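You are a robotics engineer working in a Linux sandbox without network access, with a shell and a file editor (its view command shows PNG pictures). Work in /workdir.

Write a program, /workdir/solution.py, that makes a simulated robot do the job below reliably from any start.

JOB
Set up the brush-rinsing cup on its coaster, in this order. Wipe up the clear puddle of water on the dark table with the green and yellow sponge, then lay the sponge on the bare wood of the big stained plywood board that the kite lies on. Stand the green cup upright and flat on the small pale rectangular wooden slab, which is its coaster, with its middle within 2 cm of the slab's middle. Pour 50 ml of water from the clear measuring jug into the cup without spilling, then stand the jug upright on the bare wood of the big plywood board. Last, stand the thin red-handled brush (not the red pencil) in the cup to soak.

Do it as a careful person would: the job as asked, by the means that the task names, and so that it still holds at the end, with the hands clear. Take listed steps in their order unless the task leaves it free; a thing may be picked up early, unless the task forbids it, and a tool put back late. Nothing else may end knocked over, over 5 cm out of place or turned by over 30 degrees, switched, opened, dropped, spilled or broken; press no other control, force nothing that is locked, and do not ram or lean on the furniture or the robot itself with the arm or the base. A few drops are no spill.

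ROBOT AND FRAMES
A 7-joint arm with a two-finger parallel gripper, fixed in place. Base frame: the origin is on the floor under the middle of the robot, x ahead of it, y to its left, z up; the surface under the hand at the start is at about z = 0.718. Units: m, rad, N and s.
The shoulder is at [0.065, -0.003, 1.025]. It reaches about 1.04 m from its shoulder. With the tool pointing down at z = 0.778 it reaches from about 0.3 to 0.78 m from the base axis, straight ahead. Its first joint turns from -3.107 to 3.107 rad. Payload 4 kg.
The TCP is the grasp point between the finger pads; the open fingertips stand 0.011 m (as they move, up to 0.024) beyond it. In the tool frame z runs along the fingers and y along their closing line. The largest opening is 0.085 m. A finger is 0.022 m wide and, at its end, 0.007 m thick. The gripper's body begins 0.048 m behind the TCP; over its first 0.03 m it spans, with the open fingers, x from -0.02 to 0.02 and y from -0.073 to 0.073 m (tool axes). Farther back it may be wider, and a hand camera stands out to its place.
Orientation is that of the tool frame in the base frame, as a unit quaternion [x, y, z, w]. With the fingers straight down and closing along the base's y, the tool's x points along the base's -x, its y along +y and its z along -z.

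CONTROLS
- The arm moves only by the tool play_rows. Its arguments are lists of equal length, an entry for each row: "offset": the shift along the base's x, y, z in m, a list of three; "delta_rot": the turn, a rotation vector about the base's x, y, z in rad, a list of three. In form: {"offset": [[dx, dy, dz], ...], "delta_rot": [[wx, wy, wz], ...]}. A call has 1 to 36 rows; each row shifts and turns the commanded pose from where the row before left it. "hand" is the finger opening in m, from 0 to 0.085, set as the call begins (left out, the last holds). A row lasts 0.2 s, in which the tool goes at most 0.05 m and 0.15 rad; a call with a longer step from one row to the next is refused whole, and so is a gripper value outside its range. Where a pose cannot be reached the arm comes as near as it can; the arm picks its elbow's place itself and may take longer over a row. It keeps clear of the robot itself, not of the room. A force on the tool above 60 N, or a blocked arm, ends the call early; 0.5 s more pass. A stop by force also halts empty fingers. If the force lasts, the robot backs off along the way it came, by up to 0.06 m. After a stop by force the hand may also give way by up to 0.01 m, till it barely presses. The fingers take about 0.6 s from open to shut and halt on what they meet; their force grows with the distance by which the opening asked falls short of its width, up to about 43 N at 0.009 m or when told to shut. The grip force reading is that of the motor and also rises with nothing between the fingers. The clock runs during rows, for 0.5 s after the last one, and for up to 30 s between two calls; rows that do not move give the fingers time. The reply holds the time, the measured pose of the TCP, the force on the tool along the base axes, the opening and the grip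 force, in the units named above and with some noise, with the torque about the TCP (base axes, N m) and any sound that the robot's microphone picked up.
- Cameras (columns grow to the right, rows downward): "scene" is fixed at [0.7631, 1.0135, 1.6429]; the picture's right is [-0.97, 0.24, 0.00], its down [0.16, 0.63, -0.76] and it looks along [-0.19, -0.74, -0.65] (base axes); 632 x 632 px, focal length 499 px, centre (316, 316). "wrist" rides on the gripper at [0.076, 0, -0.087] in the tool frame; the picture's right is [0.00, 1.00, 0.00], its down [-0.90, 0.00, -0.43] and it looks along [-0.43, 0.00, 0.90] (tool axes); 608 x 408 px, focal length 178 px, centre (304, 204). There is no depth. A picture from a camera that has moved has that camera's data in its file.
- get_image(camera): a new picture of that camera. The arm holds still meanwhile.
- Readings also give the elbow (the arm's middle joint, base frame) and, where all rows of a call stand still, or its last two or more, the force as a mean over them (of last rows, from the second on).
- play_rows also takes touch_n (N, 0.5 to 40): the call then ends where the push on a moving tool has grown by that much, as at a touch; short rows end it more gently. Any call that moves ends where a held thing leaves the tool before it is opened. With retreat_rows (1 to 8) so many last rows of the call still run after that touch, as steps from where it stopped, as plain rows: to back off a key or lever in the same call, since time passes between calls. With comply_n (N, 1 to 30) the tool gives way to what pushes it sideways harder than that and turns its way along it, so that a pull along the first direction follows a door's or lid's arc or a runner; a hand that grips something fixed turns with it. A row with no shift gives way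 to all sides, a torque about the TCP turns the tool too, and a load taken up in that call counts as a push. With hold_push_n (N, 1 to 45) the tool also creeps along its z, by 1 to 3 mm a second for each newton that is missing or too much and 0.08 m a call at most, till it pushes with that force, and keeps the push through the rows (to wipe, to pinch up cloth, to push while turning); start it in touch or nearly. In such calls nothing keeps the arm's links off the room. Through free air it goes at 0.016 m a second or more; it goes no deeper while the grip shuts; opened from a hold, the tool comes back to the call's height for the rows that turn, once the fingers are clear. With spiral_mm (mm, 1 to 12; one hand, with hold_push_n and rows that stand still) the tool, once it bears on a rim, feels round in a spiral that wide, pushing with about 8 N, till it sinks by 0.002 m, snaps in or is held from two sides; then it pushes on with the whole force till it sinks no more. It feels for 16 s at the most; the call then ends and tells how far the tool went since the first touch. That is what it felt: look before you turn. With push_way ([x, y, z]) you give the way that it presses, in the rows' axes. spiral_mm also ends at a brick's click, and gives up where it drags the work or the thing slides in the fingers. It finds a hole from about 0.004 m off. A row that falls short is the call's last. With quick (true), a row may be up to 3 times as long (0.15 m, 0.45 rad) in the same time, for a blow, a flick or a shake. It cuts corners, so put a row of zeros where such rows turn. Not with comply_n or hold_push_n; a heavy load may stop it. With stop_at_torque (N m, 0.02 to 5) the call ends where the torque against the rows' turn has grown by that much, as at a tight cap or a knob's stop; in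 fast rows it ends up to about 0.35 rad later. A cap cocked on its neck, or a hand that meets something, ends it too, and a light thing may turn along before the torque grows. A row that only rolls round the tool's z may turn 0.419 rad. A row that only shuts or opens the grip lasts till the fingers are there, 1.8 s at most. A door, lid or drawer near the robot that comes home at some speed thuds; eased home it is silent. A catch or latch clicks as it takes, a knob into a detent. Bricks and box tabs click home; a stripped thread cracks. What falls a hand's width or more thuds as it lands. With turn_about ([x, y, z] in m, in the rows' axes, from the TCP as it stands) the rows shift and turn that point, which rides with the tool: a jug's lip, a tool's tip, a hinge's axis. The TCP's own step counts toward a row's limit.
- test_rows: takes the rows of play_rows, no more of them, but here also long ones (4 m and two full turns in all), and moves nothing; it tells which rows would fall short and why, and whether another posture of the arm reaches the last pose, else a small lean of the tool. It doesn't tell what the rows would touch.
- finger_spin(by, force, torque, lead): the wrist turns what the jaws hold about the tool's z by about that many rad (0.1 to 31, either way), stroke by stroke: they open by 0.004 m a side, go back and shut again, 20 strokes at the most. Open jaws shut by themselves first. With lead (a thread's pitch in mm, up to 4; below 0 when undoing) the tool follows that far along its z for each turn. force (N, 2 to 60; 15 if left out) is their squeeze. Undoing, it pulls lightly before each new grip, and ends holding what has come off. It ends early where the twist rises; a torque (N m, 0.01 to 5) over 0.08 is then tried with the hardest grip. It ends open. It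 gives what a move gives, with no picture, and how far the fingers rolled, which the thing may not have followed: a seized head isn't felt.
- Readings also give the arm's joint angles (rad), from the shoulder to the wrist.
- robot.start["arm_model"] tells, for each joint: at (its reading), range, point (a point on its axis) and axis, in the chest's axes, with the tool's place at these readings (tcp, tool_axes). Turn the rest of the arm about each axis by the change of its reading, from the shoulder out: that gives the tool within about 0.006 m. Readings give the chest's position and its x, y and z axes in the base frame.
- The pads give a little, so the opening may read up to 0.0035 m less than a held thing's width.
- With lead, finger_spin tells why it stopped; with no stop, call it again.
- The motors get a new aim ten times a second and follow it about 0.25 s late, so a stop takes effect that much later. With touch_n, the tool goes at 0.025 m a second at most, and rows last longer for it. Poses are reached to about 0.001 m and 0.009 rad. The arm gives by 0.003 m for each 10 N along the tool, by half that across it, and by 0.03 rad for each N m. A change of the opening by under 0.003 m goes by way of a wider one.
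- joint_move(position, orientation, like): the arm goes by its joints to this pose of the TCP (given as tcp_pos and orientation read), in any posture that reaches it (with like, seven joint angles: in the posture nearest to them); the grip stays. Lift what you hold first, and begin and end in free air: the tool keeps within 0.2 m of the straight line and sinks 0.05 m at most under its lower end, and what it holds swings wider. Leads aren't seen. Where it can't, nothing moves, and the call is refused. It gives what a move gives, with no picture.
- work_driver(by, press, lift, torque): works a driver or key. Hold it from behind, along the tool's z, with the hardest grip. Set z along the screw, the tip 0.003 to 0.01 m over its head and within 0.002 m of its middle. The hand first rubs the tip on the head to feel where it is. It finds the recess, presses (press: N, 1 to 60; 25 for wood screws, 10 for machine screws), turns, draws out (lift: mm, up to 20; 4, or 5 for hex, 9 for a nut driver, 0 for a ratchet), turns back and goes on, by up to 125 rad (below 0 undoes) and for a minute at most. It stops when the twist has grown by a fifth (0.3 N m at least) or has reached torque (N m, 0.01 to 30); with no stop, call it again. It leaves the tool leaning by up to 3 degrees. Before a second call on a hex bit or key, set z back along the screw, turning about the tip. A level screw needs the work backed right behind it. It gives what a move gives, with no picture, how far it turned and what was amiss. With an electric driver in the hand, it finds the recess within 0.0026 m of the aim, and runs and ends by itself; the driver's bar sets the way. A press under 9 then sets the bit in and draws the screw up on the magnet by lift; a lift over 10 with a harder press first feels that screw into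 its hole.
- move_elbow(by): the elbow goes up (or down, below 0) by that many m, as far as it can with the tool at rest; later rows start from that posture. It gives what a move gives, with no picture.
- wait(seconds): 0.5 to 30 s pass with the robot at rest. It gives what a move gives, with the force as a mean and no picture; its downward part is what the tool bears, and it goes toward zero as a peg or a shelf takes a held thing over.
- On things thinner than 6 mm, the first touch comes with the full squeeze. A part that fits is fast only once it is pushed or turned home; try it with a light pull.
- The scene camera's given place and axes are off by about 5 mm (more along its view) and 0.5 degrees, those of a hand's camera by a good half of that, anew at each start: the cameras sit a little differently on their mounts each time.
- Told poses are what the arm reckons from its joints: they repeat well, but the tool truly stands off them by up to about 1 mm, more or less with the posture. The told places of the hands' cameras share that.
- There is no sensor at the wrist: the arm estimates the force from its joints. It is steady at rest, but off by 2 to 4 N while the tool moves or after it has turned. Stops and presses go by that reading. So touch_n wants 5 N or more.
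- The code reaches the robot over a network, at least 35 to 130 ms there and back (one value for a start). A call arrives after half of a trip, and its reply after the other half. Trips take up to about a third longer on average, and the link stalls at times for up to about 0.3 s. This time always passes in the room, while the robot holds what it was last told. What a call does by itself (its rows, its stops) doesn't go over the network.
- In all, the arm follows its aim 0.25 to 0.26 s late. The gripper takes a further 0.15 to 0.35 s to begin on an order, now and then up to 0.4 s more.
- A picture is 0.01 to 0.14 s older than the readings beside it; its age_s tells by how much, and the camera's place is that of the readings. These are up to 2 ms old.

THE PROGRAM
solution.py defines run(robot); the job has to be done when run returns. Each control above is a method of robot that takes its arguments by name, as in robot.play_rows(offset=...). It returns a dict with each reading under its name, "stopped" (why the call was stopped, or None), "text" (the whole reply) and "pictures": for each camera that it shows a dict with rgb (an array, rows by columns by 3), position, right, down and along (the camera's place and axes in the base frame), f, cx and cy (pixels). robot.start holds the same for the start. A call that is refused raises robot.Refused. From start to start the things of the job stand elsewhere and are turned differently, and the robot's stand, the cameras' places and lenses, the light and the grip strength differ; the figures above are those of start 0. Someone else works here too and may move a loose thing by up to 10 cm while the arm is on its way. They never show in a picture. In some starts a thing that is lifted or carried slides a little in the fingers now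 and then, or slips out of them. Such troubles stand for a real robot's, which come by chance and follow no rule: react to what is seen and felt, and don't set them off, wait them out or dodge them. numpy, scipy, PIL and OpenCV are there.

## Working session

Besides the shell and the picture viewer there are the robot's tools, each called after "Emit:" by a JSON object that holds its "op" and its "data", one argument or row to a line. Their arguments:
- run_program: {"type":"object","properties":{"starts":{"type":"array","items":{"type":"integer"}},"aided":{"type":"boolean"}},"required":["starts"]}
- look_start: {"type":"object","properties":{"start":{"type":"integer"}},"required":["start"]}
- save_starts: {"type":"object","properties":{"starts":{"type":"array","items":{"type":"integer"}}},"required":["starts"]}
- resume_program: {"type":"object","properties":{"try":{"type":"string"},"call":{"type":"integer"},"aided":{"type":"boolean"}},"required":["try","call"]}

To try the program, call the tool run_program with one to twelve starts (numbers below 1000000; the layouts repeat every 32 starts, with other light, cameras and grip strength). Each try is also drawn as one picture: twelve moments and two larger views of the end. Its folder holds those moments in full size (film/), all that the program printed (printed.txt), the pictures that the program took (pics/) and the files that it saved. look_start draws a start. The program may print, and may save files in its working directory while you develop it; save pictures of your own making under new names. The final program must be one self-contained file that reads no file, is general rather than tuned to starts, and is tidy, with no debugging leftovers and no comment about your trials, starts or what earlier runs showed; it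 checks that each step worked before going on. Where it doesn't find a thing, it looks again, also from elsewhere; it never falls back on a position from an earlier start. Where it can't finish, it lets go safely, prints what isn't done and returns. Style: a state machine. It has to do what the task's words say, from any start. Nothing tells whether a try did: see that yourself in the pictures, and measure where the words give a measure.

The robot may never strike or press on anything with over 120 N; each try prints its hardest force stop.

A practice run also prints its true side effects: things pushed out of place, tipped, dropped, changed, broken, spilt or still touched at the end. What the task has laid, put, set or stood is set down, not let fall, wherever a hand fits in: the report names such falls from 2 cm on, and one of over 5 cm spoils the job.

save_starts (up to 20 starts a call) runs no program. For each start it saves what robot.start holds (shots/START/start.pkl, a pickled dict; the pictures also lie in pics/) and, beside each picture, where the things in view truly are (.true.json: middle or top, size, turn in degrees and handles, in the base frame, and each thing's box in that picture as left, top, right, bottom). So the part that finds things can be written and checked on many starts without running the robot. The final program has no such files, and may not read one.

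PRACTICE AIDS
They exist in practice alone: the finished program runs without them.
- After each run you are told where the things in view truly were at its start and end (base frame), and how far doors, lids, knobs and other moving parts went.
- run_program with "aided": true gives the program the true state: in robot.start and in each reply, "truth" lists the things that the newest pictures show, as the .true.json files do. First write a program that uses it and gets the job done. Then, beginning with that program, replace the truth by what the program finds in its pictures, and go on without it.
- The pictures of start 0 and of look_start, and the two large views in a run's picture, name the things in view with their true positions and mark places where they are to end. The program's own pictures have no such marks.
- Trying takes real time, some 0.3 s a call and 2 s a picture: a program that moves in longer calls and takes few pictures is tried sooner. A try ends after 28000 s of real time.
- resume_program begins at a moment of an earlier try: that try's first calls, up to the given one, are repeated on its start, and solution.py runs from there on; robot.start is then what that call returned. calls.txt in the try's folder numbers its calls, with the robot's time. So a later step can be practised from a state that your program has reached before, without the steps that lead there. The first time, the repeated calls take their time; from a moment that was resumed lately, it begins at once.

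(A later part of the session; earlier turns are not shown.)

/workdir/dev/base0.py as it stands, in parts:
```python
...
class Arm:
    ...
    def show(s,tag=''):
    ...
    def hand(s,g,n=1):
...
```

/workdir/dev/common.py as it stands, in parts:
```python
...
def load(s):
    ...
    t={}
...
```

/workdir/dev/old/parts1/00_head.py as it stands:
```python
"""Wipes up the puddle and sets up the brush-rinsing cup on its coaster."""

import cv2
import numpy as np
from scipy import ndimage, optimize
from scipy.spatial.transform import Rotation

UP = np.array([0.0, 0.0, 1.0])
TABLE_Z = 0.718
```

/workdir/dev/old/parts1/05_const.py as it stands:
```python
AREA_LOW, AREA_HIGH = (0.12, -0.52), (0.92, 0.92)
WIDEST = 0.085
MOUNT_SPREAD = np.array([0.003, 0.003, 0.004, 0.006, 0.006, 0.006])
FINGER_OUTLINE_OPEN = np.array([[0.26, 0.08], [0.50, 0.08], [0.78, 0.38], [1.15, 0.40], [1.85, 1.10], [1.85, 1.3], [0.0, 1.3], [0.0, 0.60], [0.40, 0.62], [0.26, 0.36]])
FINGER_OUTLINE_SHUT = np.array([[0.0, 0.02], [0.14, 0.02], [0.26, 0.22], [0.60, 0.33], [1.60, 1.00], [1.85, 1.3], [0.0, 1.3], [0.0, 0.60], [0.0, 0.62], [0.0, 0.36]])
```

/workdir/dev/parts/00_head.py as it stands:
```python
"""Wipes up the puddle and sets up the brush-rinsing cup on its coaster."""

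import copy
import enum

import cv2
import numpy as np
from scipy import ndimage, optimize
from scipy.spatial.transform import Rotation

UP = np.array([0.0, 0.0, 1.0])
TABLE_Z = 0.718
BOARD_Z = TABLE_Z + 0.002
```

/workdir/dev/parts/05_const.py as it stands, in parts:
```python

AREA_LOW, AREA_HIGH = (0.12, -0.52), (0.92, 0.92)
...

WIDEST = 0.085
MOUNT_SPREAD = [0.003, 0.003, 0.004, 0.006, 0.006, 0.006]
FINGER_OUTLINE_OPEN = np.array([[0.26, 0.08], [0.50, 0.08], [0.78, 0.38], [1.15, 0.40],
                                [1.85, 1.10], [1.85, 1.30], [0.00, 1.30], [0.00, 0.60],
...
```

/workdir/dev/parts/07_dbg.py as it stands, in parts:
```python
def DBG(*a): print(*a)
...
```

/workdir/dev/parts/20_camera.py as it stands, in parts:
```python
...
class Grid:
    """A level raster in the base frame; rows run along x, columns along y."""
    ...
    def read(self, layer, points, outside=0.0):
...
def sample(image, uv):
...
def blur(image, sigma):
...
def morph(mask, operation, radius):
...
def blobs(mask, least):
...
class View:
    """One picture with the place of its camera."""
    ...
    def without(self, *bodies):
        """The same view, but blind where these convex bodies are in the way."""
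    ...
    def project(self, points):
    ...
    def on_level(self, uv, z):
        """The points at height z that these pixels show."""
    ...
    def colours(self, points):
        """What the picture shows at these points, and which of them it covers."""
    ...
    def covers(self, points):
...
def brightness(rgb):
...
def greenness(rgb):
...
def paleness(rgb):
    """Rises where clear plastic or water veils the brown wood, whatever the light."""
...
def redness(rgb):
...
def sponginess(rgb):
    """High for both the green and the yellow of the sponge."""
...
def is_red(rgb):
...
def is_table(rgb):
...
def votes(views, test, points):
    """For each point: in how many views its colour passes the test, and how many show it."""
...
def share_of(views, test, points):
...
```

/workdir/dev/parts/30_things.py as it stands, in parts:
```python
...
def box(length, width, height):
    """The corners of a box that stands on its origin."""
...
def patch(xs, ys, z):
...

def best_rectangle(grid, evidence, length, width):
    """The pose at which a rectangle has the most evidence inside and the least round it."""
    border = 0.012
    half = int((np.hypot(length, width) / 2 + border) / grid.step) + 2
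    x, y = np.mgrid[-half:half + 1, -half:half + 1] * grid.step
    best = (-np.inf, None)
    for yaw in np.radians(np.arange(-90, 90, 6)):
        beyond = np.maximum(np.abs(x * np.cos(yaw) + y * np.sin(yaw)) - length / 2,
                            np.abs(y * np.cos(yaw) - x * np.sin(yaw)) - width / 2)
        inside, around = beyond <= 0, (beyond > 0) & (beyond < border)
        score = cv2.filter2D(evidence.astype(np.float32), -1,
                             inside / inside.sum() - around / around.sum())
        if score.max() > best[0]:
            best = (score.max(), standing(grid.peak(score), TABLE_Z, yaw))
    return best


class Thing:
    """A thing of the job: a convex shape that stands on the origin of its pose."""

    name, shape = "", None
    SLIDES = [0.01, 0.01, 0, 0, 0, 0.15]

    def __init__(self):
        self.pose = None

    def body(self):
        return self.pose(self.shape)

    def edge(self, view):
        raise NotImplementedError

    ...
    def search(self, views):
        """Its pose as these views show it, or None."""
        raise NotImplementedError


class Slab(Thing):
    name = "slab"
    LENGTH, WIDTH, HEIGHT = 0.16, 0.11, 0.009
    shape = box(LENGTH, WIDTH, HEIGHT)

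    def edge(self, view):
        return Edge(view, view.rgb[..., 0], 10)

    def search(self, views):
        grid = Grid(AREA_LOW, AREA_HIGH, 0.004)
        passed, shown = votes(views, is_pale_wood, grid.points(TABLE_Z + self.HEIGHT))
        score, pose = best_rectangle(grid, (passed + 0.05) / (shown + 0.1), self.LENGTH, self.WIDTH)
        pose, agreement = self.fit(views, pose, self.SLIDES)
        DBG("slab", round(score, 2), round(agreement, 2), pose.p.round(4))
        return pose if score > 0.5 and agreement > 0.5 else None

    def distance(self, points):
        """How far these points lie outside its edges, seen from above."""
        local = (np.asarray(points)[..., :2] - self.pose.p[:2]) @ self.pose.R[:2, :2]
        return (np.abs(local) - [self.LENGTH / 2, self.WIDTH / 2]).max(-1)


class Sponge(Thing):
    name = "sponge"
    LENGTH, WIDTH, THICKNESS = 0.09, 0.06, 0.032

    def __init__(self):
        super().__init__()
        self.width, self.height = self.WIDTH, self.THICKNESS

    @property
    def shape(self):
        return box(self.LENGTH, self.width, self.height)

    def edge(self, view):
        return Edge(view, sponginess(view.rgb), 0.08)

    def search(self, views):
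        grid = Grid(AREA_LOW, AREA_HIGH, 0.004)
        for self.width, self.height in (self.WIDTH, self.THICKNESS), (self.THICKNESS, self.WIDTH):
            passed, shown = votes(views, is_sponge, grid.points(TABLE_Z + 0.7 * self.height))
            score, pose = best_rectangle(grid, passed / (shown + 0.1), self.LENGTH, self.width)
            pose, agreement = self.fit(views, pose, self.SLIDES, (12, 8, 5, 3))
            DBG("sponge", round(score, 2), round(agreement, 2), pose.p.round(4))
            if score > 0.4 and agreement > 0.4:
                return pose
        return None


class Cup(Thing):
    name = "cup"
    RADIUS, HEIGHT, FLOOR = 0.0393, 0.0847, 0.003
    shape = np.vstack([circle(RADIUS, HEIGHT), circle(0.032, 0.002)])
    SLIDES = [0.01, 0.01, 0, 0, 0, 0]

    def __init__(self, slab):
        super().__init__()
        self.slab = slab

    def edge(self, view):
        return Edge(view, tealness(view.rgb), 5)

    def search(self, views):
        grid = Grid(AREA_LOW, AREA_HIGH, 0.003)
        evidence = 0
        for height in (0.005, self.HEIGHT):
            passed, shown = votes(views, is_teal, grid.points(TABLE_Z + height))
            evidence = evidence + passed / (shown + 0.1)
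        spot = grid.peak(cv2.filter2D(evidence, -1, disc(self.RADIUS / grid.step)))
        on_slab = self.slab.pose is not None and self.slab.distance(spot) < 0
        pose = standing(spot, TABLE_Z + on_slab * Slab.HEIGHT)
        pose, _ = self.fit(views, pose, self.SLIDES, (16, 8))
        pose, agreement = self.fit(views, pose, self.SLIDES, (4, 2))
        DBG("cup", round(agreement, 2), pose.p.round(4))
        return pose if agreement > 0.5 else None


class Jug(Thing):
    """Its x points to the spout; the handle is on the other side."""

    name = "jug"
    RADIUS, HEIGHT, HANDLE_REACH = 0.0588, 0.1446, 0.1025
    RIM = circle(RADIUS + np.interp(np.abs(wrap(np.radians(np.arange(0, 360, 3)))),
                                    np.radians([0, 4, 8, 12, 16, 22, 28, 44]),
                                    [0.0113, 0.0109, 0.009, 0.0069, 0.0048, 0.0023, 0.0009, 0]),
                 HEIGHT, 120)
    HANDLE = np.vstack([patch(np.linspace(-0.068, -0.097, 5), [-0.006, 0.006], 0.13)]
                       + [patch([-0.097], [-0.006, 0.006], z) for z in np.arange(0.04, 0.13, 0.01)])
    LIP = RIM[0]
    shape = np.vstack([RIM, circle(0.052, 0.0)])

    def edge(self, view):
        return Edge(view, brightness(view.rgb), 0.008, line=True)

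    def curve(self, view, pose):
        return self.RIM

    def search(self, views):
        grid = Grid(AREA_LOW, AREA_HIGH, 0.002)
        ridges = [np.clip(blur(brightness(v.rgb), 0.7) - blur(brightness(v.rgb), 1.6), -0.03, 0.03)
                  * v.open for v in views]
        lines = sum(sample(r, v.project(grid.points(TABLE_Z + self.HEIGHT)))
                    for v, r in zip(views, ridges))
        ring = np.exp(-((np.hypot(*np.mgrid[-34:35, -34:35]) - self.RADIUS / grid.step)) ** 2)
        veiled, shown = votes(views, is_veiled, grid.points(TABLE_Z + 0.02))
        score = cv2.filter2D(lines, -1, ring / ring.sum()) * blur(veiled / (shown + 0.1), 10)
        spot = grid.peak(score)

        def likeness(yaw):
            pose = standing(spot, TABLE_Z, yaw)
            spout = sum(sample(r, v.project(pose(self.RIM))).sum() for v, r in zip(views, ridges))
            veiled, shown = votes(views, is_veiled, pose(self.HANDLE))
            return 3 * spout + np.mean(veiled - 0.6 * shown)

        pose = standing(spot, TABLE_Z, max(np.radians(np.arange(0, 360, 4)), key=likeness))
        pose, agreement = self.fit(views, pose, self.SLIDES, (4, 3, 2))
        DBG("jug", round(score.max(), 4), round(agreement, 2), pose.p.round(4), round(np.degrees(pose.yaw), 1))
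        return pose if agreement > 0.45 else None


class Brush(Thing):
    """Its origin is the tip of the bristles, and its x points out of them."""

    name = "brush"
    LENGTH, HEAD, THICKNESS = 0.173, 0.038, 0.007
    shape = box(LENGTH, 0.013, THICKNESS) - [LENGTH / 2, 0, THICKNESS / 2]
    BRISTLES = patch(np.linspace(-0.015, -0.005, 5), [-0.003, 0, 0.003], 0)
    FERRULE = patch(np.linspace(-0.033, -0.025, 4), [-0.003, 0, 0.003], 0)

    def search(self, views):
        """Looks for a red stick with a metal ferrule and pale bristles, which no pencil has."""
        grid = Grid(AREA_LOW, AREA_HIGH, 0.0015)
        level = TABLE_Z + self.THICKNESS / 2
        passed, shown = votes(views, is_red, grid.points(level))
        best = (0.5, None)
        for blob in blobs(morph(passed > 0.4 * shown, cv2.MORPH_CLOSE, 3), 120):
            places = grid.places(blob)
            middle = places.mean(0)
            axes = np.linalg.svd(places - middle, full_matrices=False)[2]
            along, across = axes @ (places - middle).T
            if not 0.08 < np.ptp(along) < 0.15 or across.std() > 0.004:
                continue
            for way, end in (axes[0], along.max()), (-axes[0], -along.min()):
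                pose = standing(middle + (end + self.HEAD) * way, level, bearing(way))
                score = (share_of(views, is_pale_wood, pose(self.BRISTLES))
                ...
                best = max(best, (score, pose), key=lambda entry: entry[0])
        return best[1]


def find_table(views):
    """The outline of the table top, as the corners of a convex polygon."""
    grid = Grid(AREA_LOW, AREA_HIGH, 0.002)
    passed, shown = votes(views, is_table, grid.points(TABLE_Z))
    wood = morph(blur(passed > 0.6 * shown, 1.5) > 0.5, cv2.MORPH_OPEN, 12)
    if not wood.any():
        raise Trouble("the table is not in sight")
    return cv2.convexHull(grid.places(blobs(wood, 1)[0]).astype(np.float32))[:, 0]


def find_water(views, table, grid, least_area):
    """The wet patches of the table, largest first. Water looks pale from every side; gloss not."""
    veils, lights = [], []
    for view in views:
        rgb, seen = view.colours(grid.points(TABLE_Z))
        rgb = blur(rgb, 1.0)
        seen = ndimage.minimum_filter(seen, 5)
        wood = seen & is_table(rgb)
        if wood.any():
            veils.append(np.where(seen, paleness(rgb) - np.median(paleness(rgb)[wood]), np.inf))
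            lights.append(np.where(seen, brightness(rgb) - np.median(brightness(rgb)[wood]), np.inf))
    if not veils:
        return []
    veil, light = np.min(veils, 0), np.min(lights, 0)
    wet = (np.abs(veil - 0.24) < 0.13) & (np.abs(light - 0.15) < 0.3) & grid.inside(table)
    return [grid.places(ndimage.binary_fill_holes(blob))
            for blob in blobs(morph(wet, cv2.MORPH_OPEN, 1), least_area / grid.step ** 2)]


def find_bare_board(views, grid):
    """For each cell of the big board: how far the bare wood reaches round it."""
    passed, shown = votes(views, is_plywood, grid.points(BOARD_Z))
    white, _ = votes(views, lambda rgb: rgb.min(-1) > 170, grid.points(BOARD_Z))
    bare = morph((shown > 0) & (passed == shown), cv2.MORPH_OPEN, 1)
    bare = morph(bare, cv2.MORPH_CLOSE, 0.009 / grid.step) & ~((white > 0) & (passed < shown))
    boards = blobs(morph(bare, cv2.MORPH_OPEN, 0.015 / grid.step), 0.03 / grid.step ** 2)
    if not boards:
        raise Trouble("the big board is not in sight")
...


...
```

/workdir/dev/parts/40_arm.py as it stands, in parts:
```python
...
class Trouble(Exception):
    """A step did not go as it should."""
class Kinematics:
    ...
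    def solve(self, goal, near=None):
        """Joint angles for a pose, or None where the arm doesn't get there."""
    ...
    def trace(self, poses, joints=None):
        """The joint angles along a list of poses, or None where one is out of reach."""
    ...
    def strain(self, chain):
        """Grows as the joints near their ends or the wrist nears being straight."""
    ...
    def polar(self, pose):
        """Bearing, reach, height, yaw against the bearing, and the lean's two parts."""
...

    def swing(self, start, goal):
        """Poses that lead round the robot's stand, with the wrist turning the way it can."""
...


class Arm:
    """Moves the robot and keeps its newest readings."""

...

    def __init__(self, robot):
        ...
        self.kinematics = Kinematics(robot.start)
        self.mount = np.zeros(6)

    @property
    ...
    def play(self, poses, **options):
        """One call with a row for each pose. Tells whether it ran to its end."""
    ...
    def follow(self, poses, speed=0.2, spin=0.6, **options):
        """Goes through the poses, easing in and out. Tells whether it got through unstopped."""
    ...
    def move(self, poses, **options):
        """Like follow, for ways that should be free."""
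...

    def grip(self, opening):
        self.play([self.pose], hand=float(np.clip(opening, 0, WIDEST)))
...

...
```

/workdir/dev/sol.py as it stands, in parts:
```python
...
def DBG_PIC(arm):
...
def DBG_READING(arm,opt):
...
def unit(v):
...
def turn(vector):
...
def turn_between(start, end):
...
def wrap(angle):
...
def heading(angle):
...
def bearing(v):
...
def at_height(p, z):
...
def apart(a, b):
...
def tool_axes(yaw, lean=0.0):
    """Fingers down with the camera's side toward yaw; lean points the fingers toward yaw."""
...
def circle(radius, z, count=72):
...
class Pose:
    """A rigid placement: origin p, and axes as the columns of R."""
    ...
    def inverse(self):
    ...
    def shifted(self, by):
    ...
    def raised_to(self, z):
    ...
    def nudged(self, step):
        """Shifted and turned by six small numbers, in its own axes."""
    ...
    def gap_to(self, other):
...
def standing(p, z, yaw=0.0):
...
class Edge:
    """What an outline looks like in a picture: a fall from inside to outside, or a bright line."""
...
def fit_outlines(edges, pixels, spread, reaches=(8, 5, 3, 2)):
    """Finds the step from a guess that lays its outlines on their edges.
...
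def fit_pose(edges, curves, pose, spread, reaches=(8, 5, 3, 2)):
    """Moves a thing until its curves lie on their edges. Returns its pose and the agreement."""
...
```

View /workdir/dev/a.png

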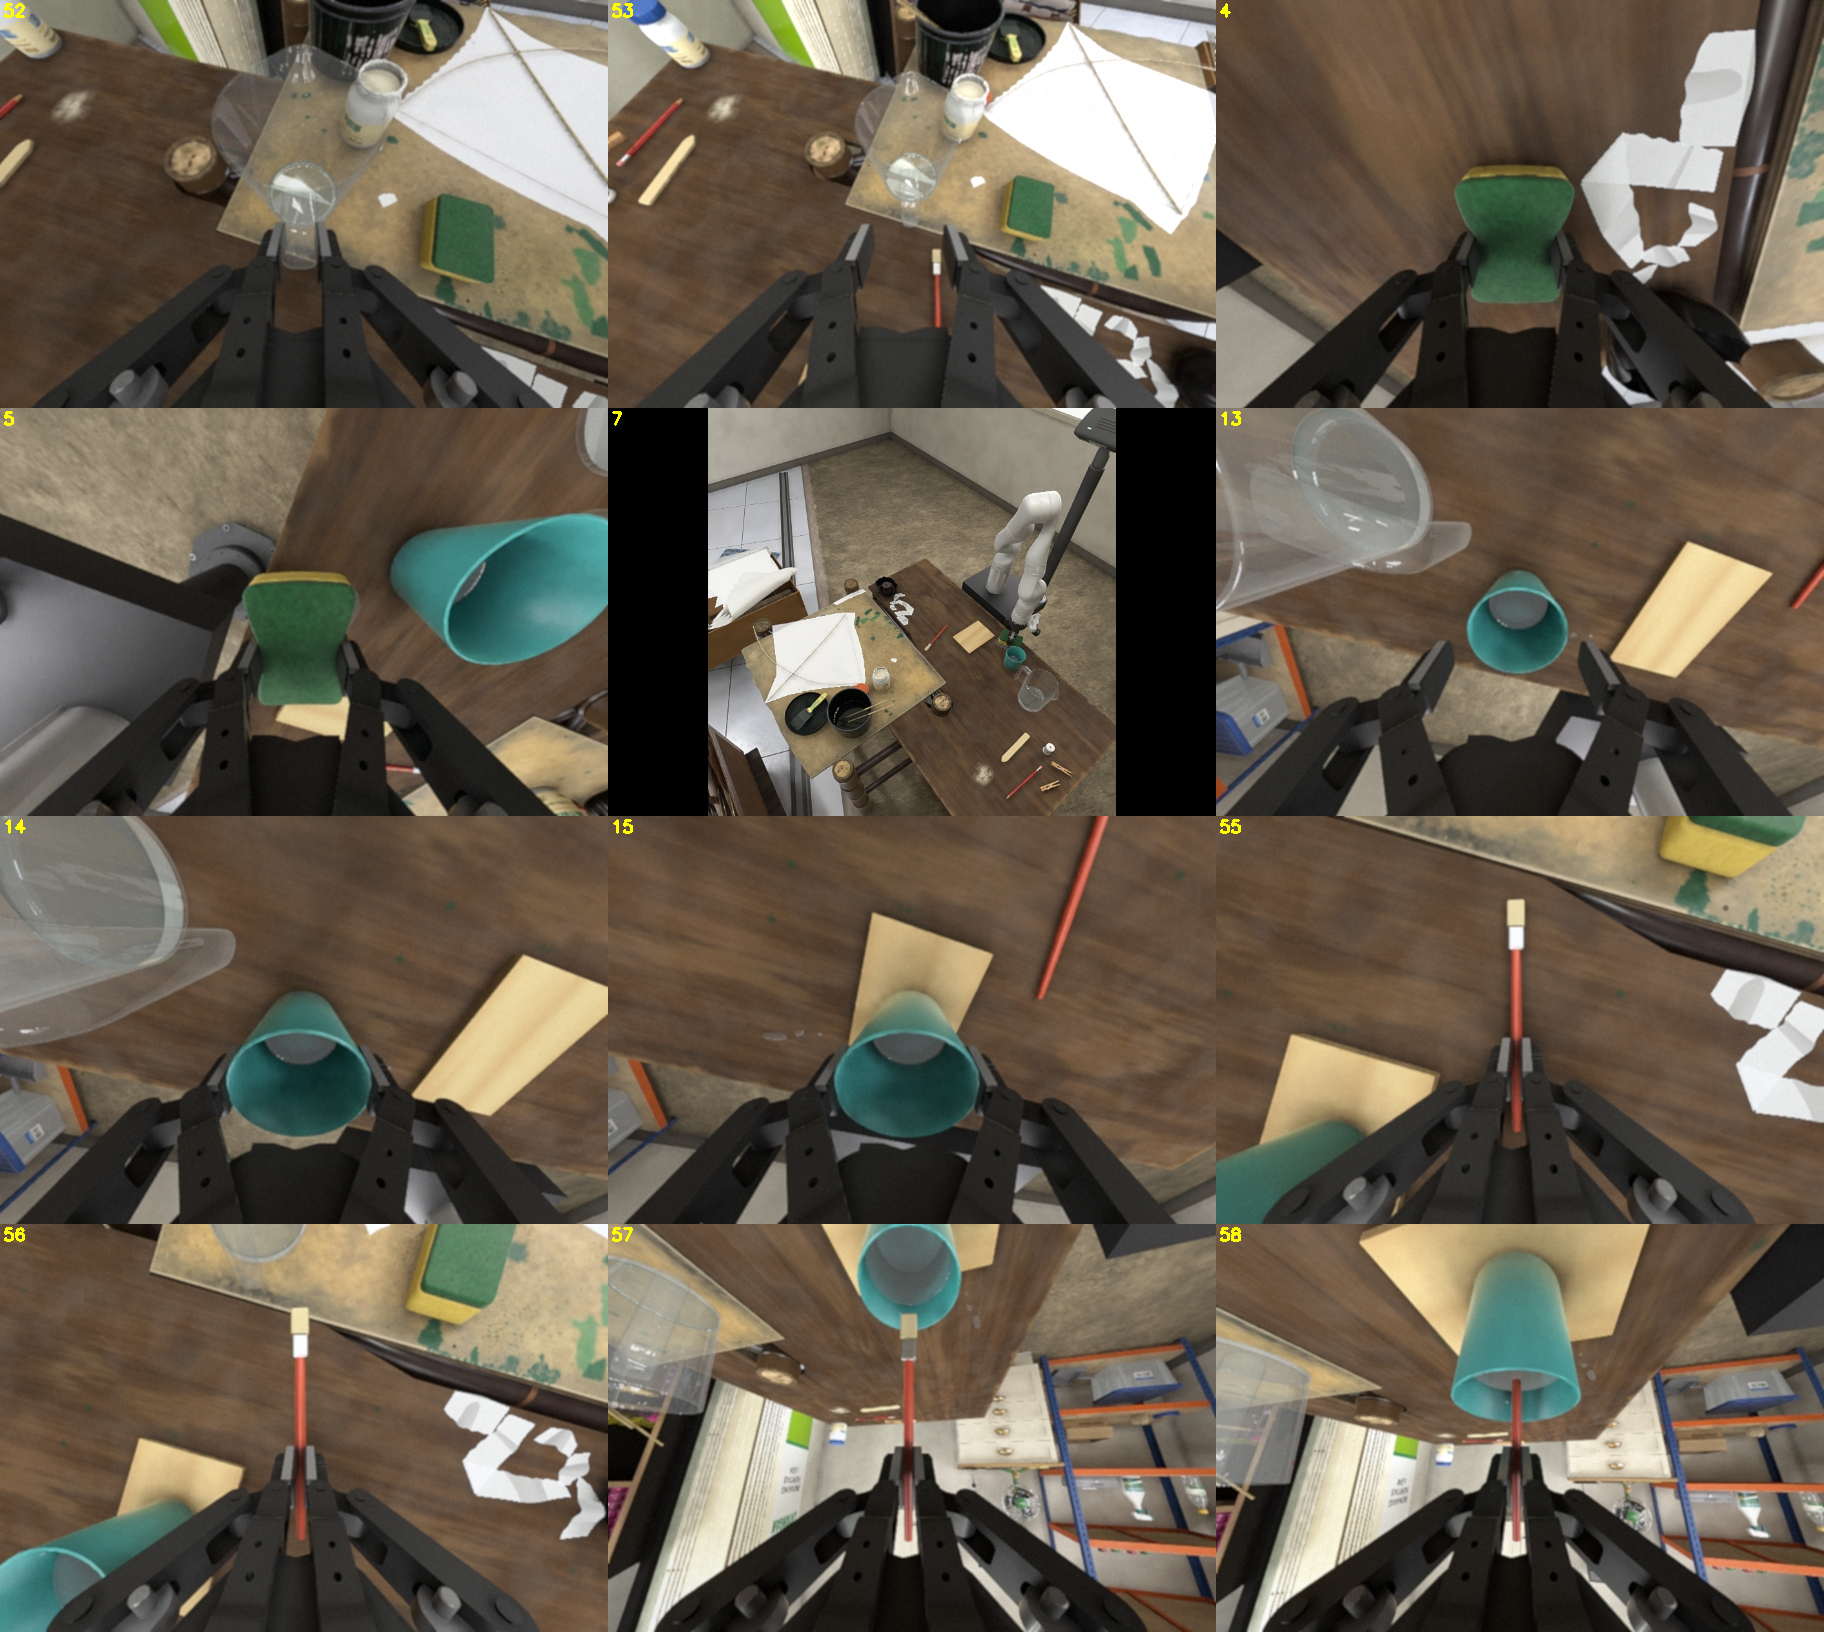

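```bash
cd /workdir/dev; python - <<'E'
def sub(f,a,b,n=1):
    s=open('parts/'+f).read(); assert s.count(a)>=1,(f,a); open('parts/'+f,'w').write(s.replace(a,b) if n==0 else s.replace(a,b,n))
def cut(f,a,b,new):
    s=open('parts/'+f).read(); i=s.index(a); j=s.index(b,i) if b else len(s); open('parts/'+f,'w').write(s[:i]+new+s[j:])
open('ed.py','w').write('''def sub(f,a,b,n=1):
    s=open('/workdir/dev/parts/'+f).read(); assert s.count(a)>=1,(f,a); open('/workdir/dev/parts/'+f,'w').write(s.replace(a,b) if n==0 else s.replace(a,b,n))
def cut(f,a,b,new):
    s=open('/workdir/dev/parts/'+f).read(); i=s.index(a); j=s.index(b,i) if b else len(s); open('/workdir/dev/parts/'+f,'w').write(s[:i]+new+s[j:])
''')
sub('00_head.py','from scipy.spatial.transform','from scipy.spatial import cKDTree\nfrom scipy.spatial.transform')
# ---- arm
cut('40_arm.py','    def swing(self','class Arm','''    def swings(self, start, goal):
        """Two lists of poses that lead round the robot's stand, one for each way of the wrist."""
        a, b = self.polar(start), self.polar(goal)
        short = wrap(b[3] - a[3])
        for roll in (short, short - np.copysign(2 * np.pi, short)):
            b[3] = a[3] + roll
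            count = int(np.abs((b - a) * [20, 35, 35, 5, 6, 6]).max()) + 2
            yield [Pose(self.pivot + reach * heading(side) + z * UP,
                        turn((side + yaw) * UP) @ turn([*lean, 0]) @ tool_axes(0))
                   for side, reach, z, yaw, *lean in np.linspace(a, b, count)]


''')
sub('40_arm.py','''        self.mount = np.zeros(6)
''','''        self.mount, self.gains = np.zeros(6), np.ones(3)
        self.newest = View(robot.start["pictures"]["wrist"], gap=self.gap)
        self.camera = self.pose.inverse() @ self.newest.told
''')
cut('40_arm.py','    def grip(self',None,'''    def take_posture(self, goal, joints):
        self.reading = self.robot.joint_move(
            position=goal.p.tolist(), orientation=Rotation.from_matrix(goal.R).as_quat().tolist(),
            like=joints.tolist())
        DBG_READING(self, "posture")
        if self.reading["stopped"]:
            raise Trouble("the arm was stopped: " + self.reading["stopped"])

    def grip(self, opening):
        self.play([self.pose], hand=float(opening))

    def wait(self, seconds):
        self.reading = self.robot.wait(seconds=seconds)
        DBG_READING(self, "wait")

    def look(self):
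        picture = self.robot.get_image(camera="wrist")["pictures"]["wrist"]
        DBG_PIC(self)
        self.newest = View(picture, self.mount, self.gains, self.gap)
        return self.newest

    def pose_in(self, view):
        """Where the tool was when this picture was taken."""
        return view.told @ self.camera.inverse()

    def foresee(self, pose):
        """A view that tells what the camera would cover with the tool at this pose."""
        view = copy.copy(self.newest)
        view.pose = pose @ self.camera
        return view

''')
# ---- things
T='30_things.py'
sub(T,'''def best_rectangle(''','''def box_surface(length, width, height):
    xs, ys = (np.linspace(-d / 2, d / 2, int(d / 0.008) + 2) for d in (length, width))
    return np.vstack([patch(xs, ys, z) for z in np.arange(height, 0, -0.015)])


def vessel_surface(foot_radius, rim_radius, height):
    rings = np.linspace((foot_radius, 0), (rim_radius, height), int(height / 0.012) + 1)
    return np.vstack([circle(radius, z, 32) for radius, z in rings])


def best_rectangle(''')
sub(T,'''    """A thing of the job: a convex shape that stands on the origin of its pose."""

    name, shape = "", None
''','''    """A thing of the job, with its convex shape and points all over its surface."""

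    name, shape, surface = "", None, None
''')
sub(T,'''        """Its pose as these views show it, or None."""
        raise NotImplementedError
''','''        """Its pose as these views show it, or None."""
        raise NotImplementedError

    def in_hand(self, view, tool, pose):
        """Its pose in the fingers, given the one expected, or None where it has left them."""
        raise NotImplementedError
''')
sub(T,'''    shape = box(LENGTH, WIDTH, HEIGHT)
''','''    shape, surface = box(LENGTH, WIDTH, HEIGHT), box_surface(LENGTH, WIDTH, HEIGHT)
''')
sub(T,'''        return (np.abs(local) - [self.LENGTH / 2, self.WIDTH / 2]).max(-1)
''','''        return (np.abs(local) - [self.LENGTH / 2, self.WIDTH / 2]).max(-1)

    def level_at(self, spot):
        """The height at which a thing rests there."""
        return TABLE_Z + self.HEIGHT * (self.pose is not None and self.distance(spot) < 0)
''')
sub(T,'''        on_slab = self.slab.pose is not None and self.slab.distance(spot) < 0
        pose = standing(spot, TABLE_Z + on_slab * Slab.HEIGHT)
        pose, _ = self.fit(views, pose, self.SLIDES, (16, 8))
''','''        pose, _ = self.fit(views, standing(spot, self.slab.level_at(spot)), self.SLIDES, (16, 8))
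''')
sub(T,'''        return pose if agreement > 0.5 else None


class Jug''','''        return pose if agreement > 0.5 else None

    def in_hand(self, view, tool, pose):
        return pose if share_of([view], is_teal, pose(self.surface)) > 0.3 else None

    def content(self, view):
        """The millilitres of water in it, read from the water line on its far wall."""
        def water_line(height):
            return view.project(self.pose(circle(self.BORE + self.TAPER * height, height)))

        fits = []
        for start in np.arange(0.012, 0.08, 0.008):
            mouth = view.on_level(water_line(start), self.pose.p[2] + self.HEIGHT) - self.pose.p
            visible = np.hypot(mouth[:, 0], mouth[:, 1]) < 0.031
            if visible.mean() > 0.12:
                edge = Edge(view, -paleness(view.rgb), 0.05, usable=visible)
                (rise,), (agreement,) = fit_outlines([edge], lambda s: [water_line(start + s[0])],
                                                     [0.02], (3, 2, 2))
                fits.append((agreement / visible.mean() - 10 * abs(rise), start + rise))
        DBG("level", np.round(sorted(fits)[-3:], 4).tolist())
        if not fits or max(fits)[0] < 0.6:
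            raise Trouble("the water line in the cup is not to be seen")
        low, high = self.BORE + self.TAPER * np.array([self.FLOOR, max(fits)[1]])
        return 1e6 * np.pi * (high ** 3 - low ** 3) / (3 * self.TAPER)


class Jug''')
sub(T,'''    RADIUS, HEIGHT, FLOOR = 0.0393, 0.0847, 0.003
    shape = np.vstack([circle(RADIUS, HEIGHT), circle(0.032, 0.002)])
''','''    RADIUS, FOOT, HEIGHT = 0.0393, 0.032, 0.0847
    BORE, TAPER, FLOOR = 0.0308, 0.074, 0.003
    shape = np.vstack([circle(RADIUS, HEIGHT), circle(FOOT, 0.002)])
    surface = vessel_surface(FOOT, RADIUS, HEIGHT)
''')
sub(T,'''    def __init__(self):
        super().__init__()
        self.width, self.height = self.WIDTH, self.THICKNESS
''','''    def __init__(self, slab):
        super().__init__()
        self.slab = slab
        self.width, self.height = self.WIDTH, self.THICKNESS
''')
cut(T,'''    def edge(self, view):
        return Edge(view, sponginess''','class Cup','''    @property
    def surface(self):
        return box_surface(self.LENGTH, self.width, self.height)

    def edge(self, view):
        return Edge(view, sponginess(view.rgb), 0.08)

    def search(self, views):
        """Looks for it lying flat, and then lying on its side."""
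        grid = Grid(AREA_LOW, AREA_HIGH, 0.004)
        before = self.width, self.height
        for self.width, self.height in (self.WIDTH, self.THICKNESS), (self.THICKNESS, self.WIDTH):
            passed, shown = votes(views, is_sponge, grid.points(TABLE_Z + 0.7 * self.height))
            score, pose = best_rectangle(grid, passed / (shown + 0.1), self.LENGTH, self.width)
            pose, agreement = self.fit(views, pose.raised_to(self.slab.level_at(pose.p)),
                                       self.SLIDES, (12, 8, 5, 3))
            DBG("sponge", round(score, 2), round(agreement, 2), pose.p.round(4))
            if score > 0.4 and agreement > 0.35:
                return pose
        self.width, self.height = before
        return None

    def in_hand(self, view, tool, pose):
        return pose if share_of([view], is_sponge, pose(self.surface)) > 0.6 else None


''')
sub(T,'''    RADIUS, HEIGHT, HANDLE_REACH = 0.0588, 0.1446, 0.1025
''','''    RADIUS, FOOT, HEIGHT = 0.0588, 0.052, 0.1446
''')
sub(T,'''    shape = np.vstack([RIM, circle(0.052, 0.0)])

    def edge(self, view):
        return Edge(view, brightness(view.rgb), 0.008, line=True)
''','''    shape = np.vstack([RIM, circle(FOOT, 0.0)])
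    surface = np.vstack([vessel_surface(FOOT, RADIUS, HEIGHT), LIP, HANDLE * [1.05, 1.8, 1]])

    def edge(self, view):
        sheen = np.log(view.rgb[..., 2] + 20) - 0.5 * np.log(view.rgb[..., 0] + 20)
        return Edge(view, sheen, 0.005, line=True)
''')
sub(T,'''        return pose if agreement > 0.45 else None
''','''        return pose if agreement > 0.45 else None

    def in_hand(self, view, tool, pose):
        """The jug can swing down between the pads, so its rim is sought at many angles."""
        edge, rim = self.edge(view), (tool.inverse() @ pose)(self.RIM)
        spread = [0.004, 0.001, 0.004, 0.005, 0.2, 0.005]
        best = (0.0, None)
        for swing in np.radians([0, 4, -4, 8, -8, *range(12, 50, 4)]):
            moved, (agreement,) = fit_pose([edge], [rim], tool.nudged([0, 0, 0, 0, -swing, 0]),
                                           spread, (12, 8, 5, 3, 2))
            best = max(best, (agreement, moved), key=lambda entry: entry[0])
            if agreement > 0.75:
                break
        DBG("jug in hand", round(best[0], 2), ((best[1].p - tool.p) @ tool.R).round(4), np.degrees(turn_between(tool.R, best[1].R) @ tool.R).round(2))
        return best[1] @ tool.inverse() @ pose if best[0] > 0.5 else None

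    def stands_at(self, view, pose):
        """On pale wood its rim hardly shows, but the round of water in its foot does."""
        def mean_paleness(*radii):
            rgb, seen = view.colours(pose(np.vstack([circle(r, 0.012) for r in radii])))
            return np.where(seen, paleness(rgb), np.nan).reshape(len(radii), -1).mean(0)

        step = mean_paleness(0.03, 0.035, 0.04) - mean_paleness(0.064, 0.07)
        DBG("jug stands", np.mean(step > 0.08), np.nanmedian(step))
        return np.mean(step > 0.08) > 0.6
''')
sub(T,'''    BRISTLES = patch''','''    surface = patch(np.linspace(-LENGTH, 0, 24), [0], 0)
    BRISTLES = patch''')
sub(T,'''        return best[1]


def find_table''','''        return best[1]

    def in_hand(self, view, tool, pose):
        """Its slide and swing between the pads, from where its tip and the red's two ends show."""
        def angle(points):
            local = tool.inverse()(points) - eye
            return np.arctan2(local[:, 0], local[:, 2])

        eye = tool.inverse()(view.pose.p)
        angles = np.arange(-1.15, 0.41, 0.001)
        fan = (eye + 0.15 * np.c_[np.sin(angles), 0 * angles, np.cos(angles)]) * [1, 0, 1]
        strips = [view.colours(tool(fan + [0, y, 0]))[0] for y in np.arange(-0.004, 0.0041, 0.001)]
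        rgb = max(strips, key=lambda strip: np.maximum(redness(strip), 0).sum())
        red = ndimage.binary_opening(greenness(rgb) < -0.45, iterations=8)
        red = ndimage.binary_closing(red, iterations=60)
        if red.sum() < 400:
            return None
        butt, neck = angles[blobs(red, 1)[0]][[0, -1]]
        change = np.linalg.norm(ndimage.gaussian_filter1d(rgb, 4, axis=0, order=1), axis=1)
        head = np.ptp(angle(pose([[0, 0, 0], [-self.HEAD, 0, 0]])))
        tip = angles[np.argmax(change * np.exp(-(((angles - neck) / head - 1) / 0.3) ** 2))]
        pinch = tool @ Pose(PAD_CORNER)
        marks = [[-self.LENGTH, 0, 0], [-self.HEAD, 0, 0], [0, 0, 0]]

        def placed(slide, swing):
            return pinch.nudged([0, 0, 0, 0, swing, 0]) @ pinch.inverse() @ pose @ Pose([slide, 0, 0])

        fit = optimize.least_squares(
            lambda v: np.r_[(angle(placed(*v)(marks)) - [butt, neck, tip]) / [0.02, 0.003, 0.003],
                            v / [0.01, 0.1]], [0.0, 0.0], loss="soft_l1", x_scale=[0.01, 0.1])
        DBG("brush in hand", fit.x.round(4), fit.fun.round(1))
        return placed(*fit.x)

    def stands_in(self, cup, views):
        """Whether every view shows its handle leaning out of the cup, in one and the same way."""
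        def likeness(yaw, lean):
            up = np.sin(lean) * heading(yaw) + np.cos(lean) * UP
            rest = cup.pose.p + cup.HEIGHT * UP + 0.0335 * heading(yaw)
            shaft = rest + np.linspace(0.005, 0.06, 12)[:, None] * up
            return min(sample(red, view.project(shaft)).mean() for view, red in zip(views, reds))

        reds = [morph(is_red(v.rgb), cv2.MORPH_DILATE, 2).astype(np.float32) for v in views]
        best = max(likeness(yaw, lean) for yaw in np.radians(np.arange(0, 360, 3))
                   for lean in np.radians(np.arange(6, 42, 4)))
        DBG("brush stands", best)
        return best > 0.7


def find_table''')
cut(T,'def find_table','def find_bare_board','''def find_water(views, grid, least_area):
    """The wet patches of the table, largest first. Water looks pale from every side; gloss not."""
    veil, light = np.full((2, *grid.x.shape), np.inf)
    table = np.zeros(grid.x.shape, bool)
    for view in views:
        rgb, seen = view.colours(grid.points(TABLE_Z))
        rgb, seen = blur(rgb, 1.0), ndimage.minimum_filter(seen, 5)
        wood = seen & is_table(rgb)
        if wood.any():
            table |= wood
            for least, layer in (veil, paleness(rgb)), (light, brightness(rgb)):
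                np.minimum(least, layer - np.median(layer[wood]), out=least, where=seen)
    wet = morph((np.abs(veil - 0.26) < 0.15) & (np.abs(light - 0.2) < 0.35), cv2.MORPH_OPEN, 1)
    patches = []
    for blob in blobs(wet, least_area / grid.step ** 2):
        around = morph(blob, cv2.MORPH_DILATE, 0.012 / grid.step) & ~wet & np.isfinite(veil)
        if around.any() and table[around].mean() > 0.75:
            patches.append(grid.places(ndimage.binary_fill_holes(blob)))
    return patches


''')
sub('05_const.py','WIDEST = 0.085\n','WIDEST = 0.085\nPAD_CORNER = np.array([-0.011, 0.0, 0.024])\n')
E
cat > parts/50_hand.py <<'E'

# ---------------------------------------------------------------- hand

def hand_spheres(gap):
    """Spheres round the fingers, gripper, camera and wrist: x, y, z in the tool, and radius."""
    tip = np.interp(gap, [0.02, 0.06, WIDEST], [0.024, 0.019, 0.011])
    half = np.array([[x, gap / 2 + 0.0035, tip - back, 0.006]
                     for x in (-0.006, 0.006) for back in (0.005, 0.015, 0.026)]
                    + [[0, gap / 2 + 0.012, tip - 0.045, 0.018], [0, gap / 3 + 0.025, -0.062, 0.024],
                       [0.055, 0.028, -0.15, 0.028]])
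    middle = [[0, 0, -0.095, 0.04], [-0.04, 0, -0.085, 0.026], [0.083, 0, -0.1, 0.024],
              [0, 0, -0.15, 0.05], [0, 0, -0.2, 0.05], [0, 0, -0.25, 0.05], [0, 0, -0.31, 0.06]]
    return np.vstack([half, half * [1, -1, 1, 1], middle])


class Hand:
    """Moves the gripper, and what it holds, between the things on the table."""

    OVER_ALL = TABLE_Z + 0.21
    POSTURE_HEIGHT = TABLE_Z + 0.26

    def __init__(self, arm, things):
        self.arm, self.kinematics, self.things = arm, arm.kinematics, things
        self.held, self.hold, self.taken_at = None, None, None
        self.stand = vessel_surface(0.09, 0.09, 0.4) + self.kinematics.pivot + TABLE_Z * UP

    def others(self, *spared):
        return [thing for thing in self.things
                if thing.pose is not None and thing is not self.held and thing not in spared]

    def obstacles(self, *spared):
        return cKDTree(np.vstack([self.stand] + [t.pose(t.surface) for t in self.others(*spared)]))

    def spheres(self, gap, load=None, hold=None):
        if load is None:
            return hand_spheres(gap)
        points = hold(load.surface[::3])
        return np.vstack([hand_spheres(gap), np.c_[points, np.full(len(points), 0.005)]])

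    @staticmethod
    def room(poses, spheres, obstacles):
        """For each pose: how near the spheres come to an obstacle, up to 0.04 m."""
        distance = obstacles.query([pose(spheres[:, :3]) for pose in poses],
                                   distance_upper_bound=0.1)[0]
        return np.minimum((distance - spheres[:, 3]).min(1), 0.04)

    def outward(self, p):
        return bearing(at_height(p, 0) - self.kinematics.pivot)

    def way_to(self, goal, least_z):
        """Poses that lead up, round and down to the goal, no higher than needed; or None."""
        start = self.arm.pose
        spheres, obstacles = self.spheres(self.arm.gap, self.held, self.hold), self.obstacles()
        for z in np.arange(least_z, TABLE_Z + 0.42, 0.025):
            ends = [pose.raised_to(max(z, pose.p[2])) for pose in (start, goal)]
            for poses in self.kinematics.swings(*ends):
                if self.kinematics.trace(poses + [goal], self.arm.joints) is not None:
                    room = self.room(poses, spheres, obstacles)
                    if room.min() > min(0.025, room[0] - 0.003, room[-1] - 0.003):
                        return poses + [goal]
                    break
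        return None

    def go(self, goal, least_z):
        way = self.way_to(goal, least_z)
        if way is None:
            raise Trouble("there is no free way for the hand")
        self.arm.move(way, **self.pace)

    @property
    def pace(self):
        if isinstance(self.held, (Cup, Jug)):
            return {"speed": 0.09, "spin": 0.35}
        return {"speed": 0.14 if self.held else 0.22, "spin": 0.7}

    def travel(self, goal):
        """Takes the empty hand over everything to a high pose, and the arm to an easy posture."""
        joints = self.kinematics.solve(goal)
        if joints is None:
            raise Trouble("a place to look from is out of reach")
        if self.arm.pose.p[2] < self.POSTURE_HEIGHT - 0.01:
            self.rise()
        self.arm.take_posture(goal, joints)

    def rise(self):
        here = self.arm.pose
        for inward in (0, 0.06, 0.12, 0.18, -0.06):
            goal = here.raised_to(self.POSTURE_HEIGHT).shifted(-inward * heading(self.outward(here.p)))
            way = self.way_to(goal, here.p[2] + 0.06)
            if way:
                return self.arm.move(way, **self.pace)
        raise Trouble("there is no free way up")

    def look_down_on(self, spot, roll=0.0, z=POSTURE_HEIGHT):
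        """A picture of a spot from above, with the empty hand."""
        for lean in (0.1, 0.3, -0.1, 0.5, -0.3):
            R = tool_axes(self.outward(spot) + roll, lean)
            aim = at_height(spot, TABLE_Z + 0.04) - 0.065 * R[:, 0]
            goal = Pose(aim + R[:, 2] * (z - aim[2]) / R[2, 2], R)
            if apart(goal.p, self.kinematics.pivot) > 0.24 and self.kinematics.solve(goal) is not None:
                self.travel(goal)
                return self.arm.look()
        raise Trouble("a place to look from is out of reach")

    def unblocked(self, view, *spared, tool=None):
        """The view without the parts that things hide, the held one included."""
        bodies = [thing.body() for thing in self.others(*spared)]
        bodies += [t.pose(t.HANDLE * [1.06, 2, 1]) for t in self.others(*spared) if isinstance(t, Jug)]
        if self.held:
            bodies.append(((tool or self.arm.pose_in(view)) @ self.hold)(self.held.shape))
        return view.without(*bodies)

    def look_at(self, points, R, least_z, spared=(), unlike=None):
        """Goes the least way that gives a clear sight of these points, and takes a picture."""
        here, middle = self.arm.pose.p, np.mean(points, 0)
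        forward = unit(np.cross(UP, R[:, 1]))
        places = [at_height(middle, z) - ahead * forward + aside * R[:, 1]
                  for z in least_z + np.arange(0, 0.2, 0.03) for ahead in np.arange(-0.09, 0.25, 0.03)
                  for aside in (0, 0.06, -0.06, 0.12, -0.12, 0.18, -0.18)]
        for p in sorted(places, key=lambda p: np.linalg.norm(p - here) + apart(p, middle) + 2 * p[2]):
            pose = Pose(p, R)
            view = self.arm.foresee(pose)
            if unlike is not None and apart(view.pose.p, unlike.pose.p) < 0.08:
                continue
            if (view.covers(points) > 0.95 and self.is_roomy(pose)
                    and self.unblocked(view, *spared, tool=pose).covers(points) > 0.9):
                way = self.way_to(pose, least_z)
                if way:
                    self.arm.move(way, **self.pace)
                    return self.arm.look()
        raise Trouble("there is no clear sight")

    def is_roomy(self, pose):
        spheres = self.spheres(self.arm.gap, self.held, self.hold)
        return self.room([pose], spheres, self.obstacles())[0] > 0.025

    def easiest(self, options, spheres, *spared, joints=None):
        """Of (cost, poses) pairs, the poses with the most room and the least strain; or None."""
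        obstacles, best = self.obstacles(*spared), (np.inf, None)
        for cost, poses in sorted(options, key=lambda option: option[0]):
            room = self.room(poses, spheres, obstacles).min()
            cost += 40 * max(0.0, 0.025 - room)
            if room > 0.001 and cost < best[0]:
                chain = self.kinematics.trace(poses, joints)
                if chain is not None and cost + 2 * self.kinematics.strain(chain) < best[0]:
                    best = (cost + 2 * self.kinematics.strain(chain), poses)
        DBG("easiest", round(best[0], 2))
        return best[1]

    def approach(self, ready, opening):
        """Brings the empty hand to the pose from which it takes a thing."""
        if abs(self.arm.gap - opening) > 0.003:
            self.arm.grip(opening)
        near = apart(ready.p, self.arm.pose.p) < 0.02 and self.arm.pose.gap_to(ready)[1] < 0.2
        least_z = ready.p[2] if near else self.OVER_ALL
        if self.way_to(ready, least_z) is None:
            self.travel(ready.raised_to(self.POSTURE_HEIGHT))
        self.go(ready, least_z)

    def shut_on(self, thing, opening, least_gap, most_gap):
        self.arm.grip(opening)
        self.held, self.taken_at = thing, thing.pose
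        self.hold = self.arm.pose.inverse() @ thing.pose
        if not least_gap <= self.arm.gap <= most_gap:
            self.held = None
            raise Trouble(f"the fingers missed the {thing.name}")

    def check_hold(self, view=None):
        """Sees that the thing is still in the fingers, and how it sits there."""
        view = view or self.arm.look()
        tool = self.arm.pose_in(view)
        pose = self.held.in_hand(view, tool, tool @ self.hold)
        if pose is None:
            raise Trouble(f"the {self.held.name} is not to be seen in the fingers")
        self.hold = tool.inverse() @ pose

    def carrying(self, pose):
        """The tool's pose that has the held thing at this pose."""
        return pose @ self.hold.inverse()

    def touch_down(self, goal, leeway=0.012):
        """Lowers the hand until it bears on something. Returns how far above the goal that was."""
        heights = []
        for _ in range(3):
            if self.arm.follow([goal.shifted(-leeway * UP)], speed=0.018, touch_n=6):
                raise Trouble("nothing was felt under the hand")
            if "force on the tool changed" not in self.arm.reading["stopped"]:
                raise Trouble("the arm was stopped: " + self.arm.reading["stopped"])
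            height = self.arm.pose.p[2] - goal.p[2]
            DBG("touch", round(height, 4))
            if height < 0.003 or any(abs(height - h) < 0.002 for h in heights):
                break
            heights.append(height)
            self.arm.play([self.arm.pose.shifted(0.008 * UP)])
        return height

    def let_go(self, opening, back):
        """Opens the fingers and draws the hand back along them."""
        if self.held:
            self.held.pose = self.arm.pose @ self.hold
        self.held = None
        self.arm.grip(opening)
        self.arm.move([self.arm.pose @ Pose([0, 0, -back])], speed=0.07)

E
grep -o "stopped[^']*'[^']*'" ../runs/005_start1/printed.txt | sort | uniq -c | head; grep -n "touch" ../runs/005_start1/printed.txt | head -3; cat ../runs/003_start0/printed.txt | grep -i "stopped" | head -3 | cut -c1-600
```

```text
      1 stopped in row 11': "the force on the tool changed by as much as was asked; the commanded pose now lies on the row'
      3 stopped in row 7': "the force on the tool changed by as much as was asked; the commanded pose now lies on the row'
      1 stopped in row 9': "the force on the tool changed by as much as was asked; the commanded pose now lies on the row'
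19:     . 35.5 [0.2348, 0.2652, 0.7505] F [-0.5, -1.6, 4.5] g 0.0493 6.0 q [0.8, 0.6, -0.2, 2.3, 0.5, 0.3, 0.5] {'touch_n': 6} {'stopped in row 9': "the force on the tool changed by as much as was asked; the commanded pose now lies on the row's line, as far along as the tool g
35:     . 62.9 [0.6808, -0.0498, 0.7548] F [0.5, 0.5, 2.7] g 0.0496 5.0 q [0.1, 1.0, 0.3, 1.1, -0.3, 1.0, 0.3] {'touch_n': 6} {'stopped in row 7': "the force on the tool changed by as much as was asked; the commanded pose now lies on the row's line, as far along as the tool g
43:     . 75.2 [0.3201, 0.3504, 0.786] F [-0.3, 0.7, 0.4] g 0.0853 0.1 q [1.0, 0.7, 0.1, 1.9, -0.2, 0.6, -0.5] {'touch_n': 8} 
dict_keys(['stopped', 'text', 't', 'tcp_pos', 'orientation', 'contact_force', 'ft_torque', 'finger_gap', 'finger_force', 'joint angles', 'elbow', "joints allow a turn about the tool's z of", 'chest position', 'chest axes', 'truth', 'pictures']) []
dict_keys(['stopped', 'text', 'taken', 'truth', 'pictures'])
{'stopped': None, 'text': 'would fall short: row 1, 2 (row 1: joint 6, 7 at its end (1 is at the shoulder); short by 0.299 m and 0.0 rad; no clear posture reaches the last pose from here)', 'would fall short': 'row 1, 2 (row 1: joint 6, 7 at its end (1 is at the shoulder); short by 0.299 m and 0.0 rad; no clear posture reaches the last pose from here)', 'truth': [{'name': 'sponge', 'centre': [0.413, -0.025, 0.734], 'corners': [[0.464, -0.009, 0.735], [0.378, 0.016, 0.721], [0.362, -0.041, 0.735], [0.448, -0.066, 0.747]], 'top_z': 0.75}, {'name': 'plywood work board', 'top': [0.91, 0.02, 0.72],
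```

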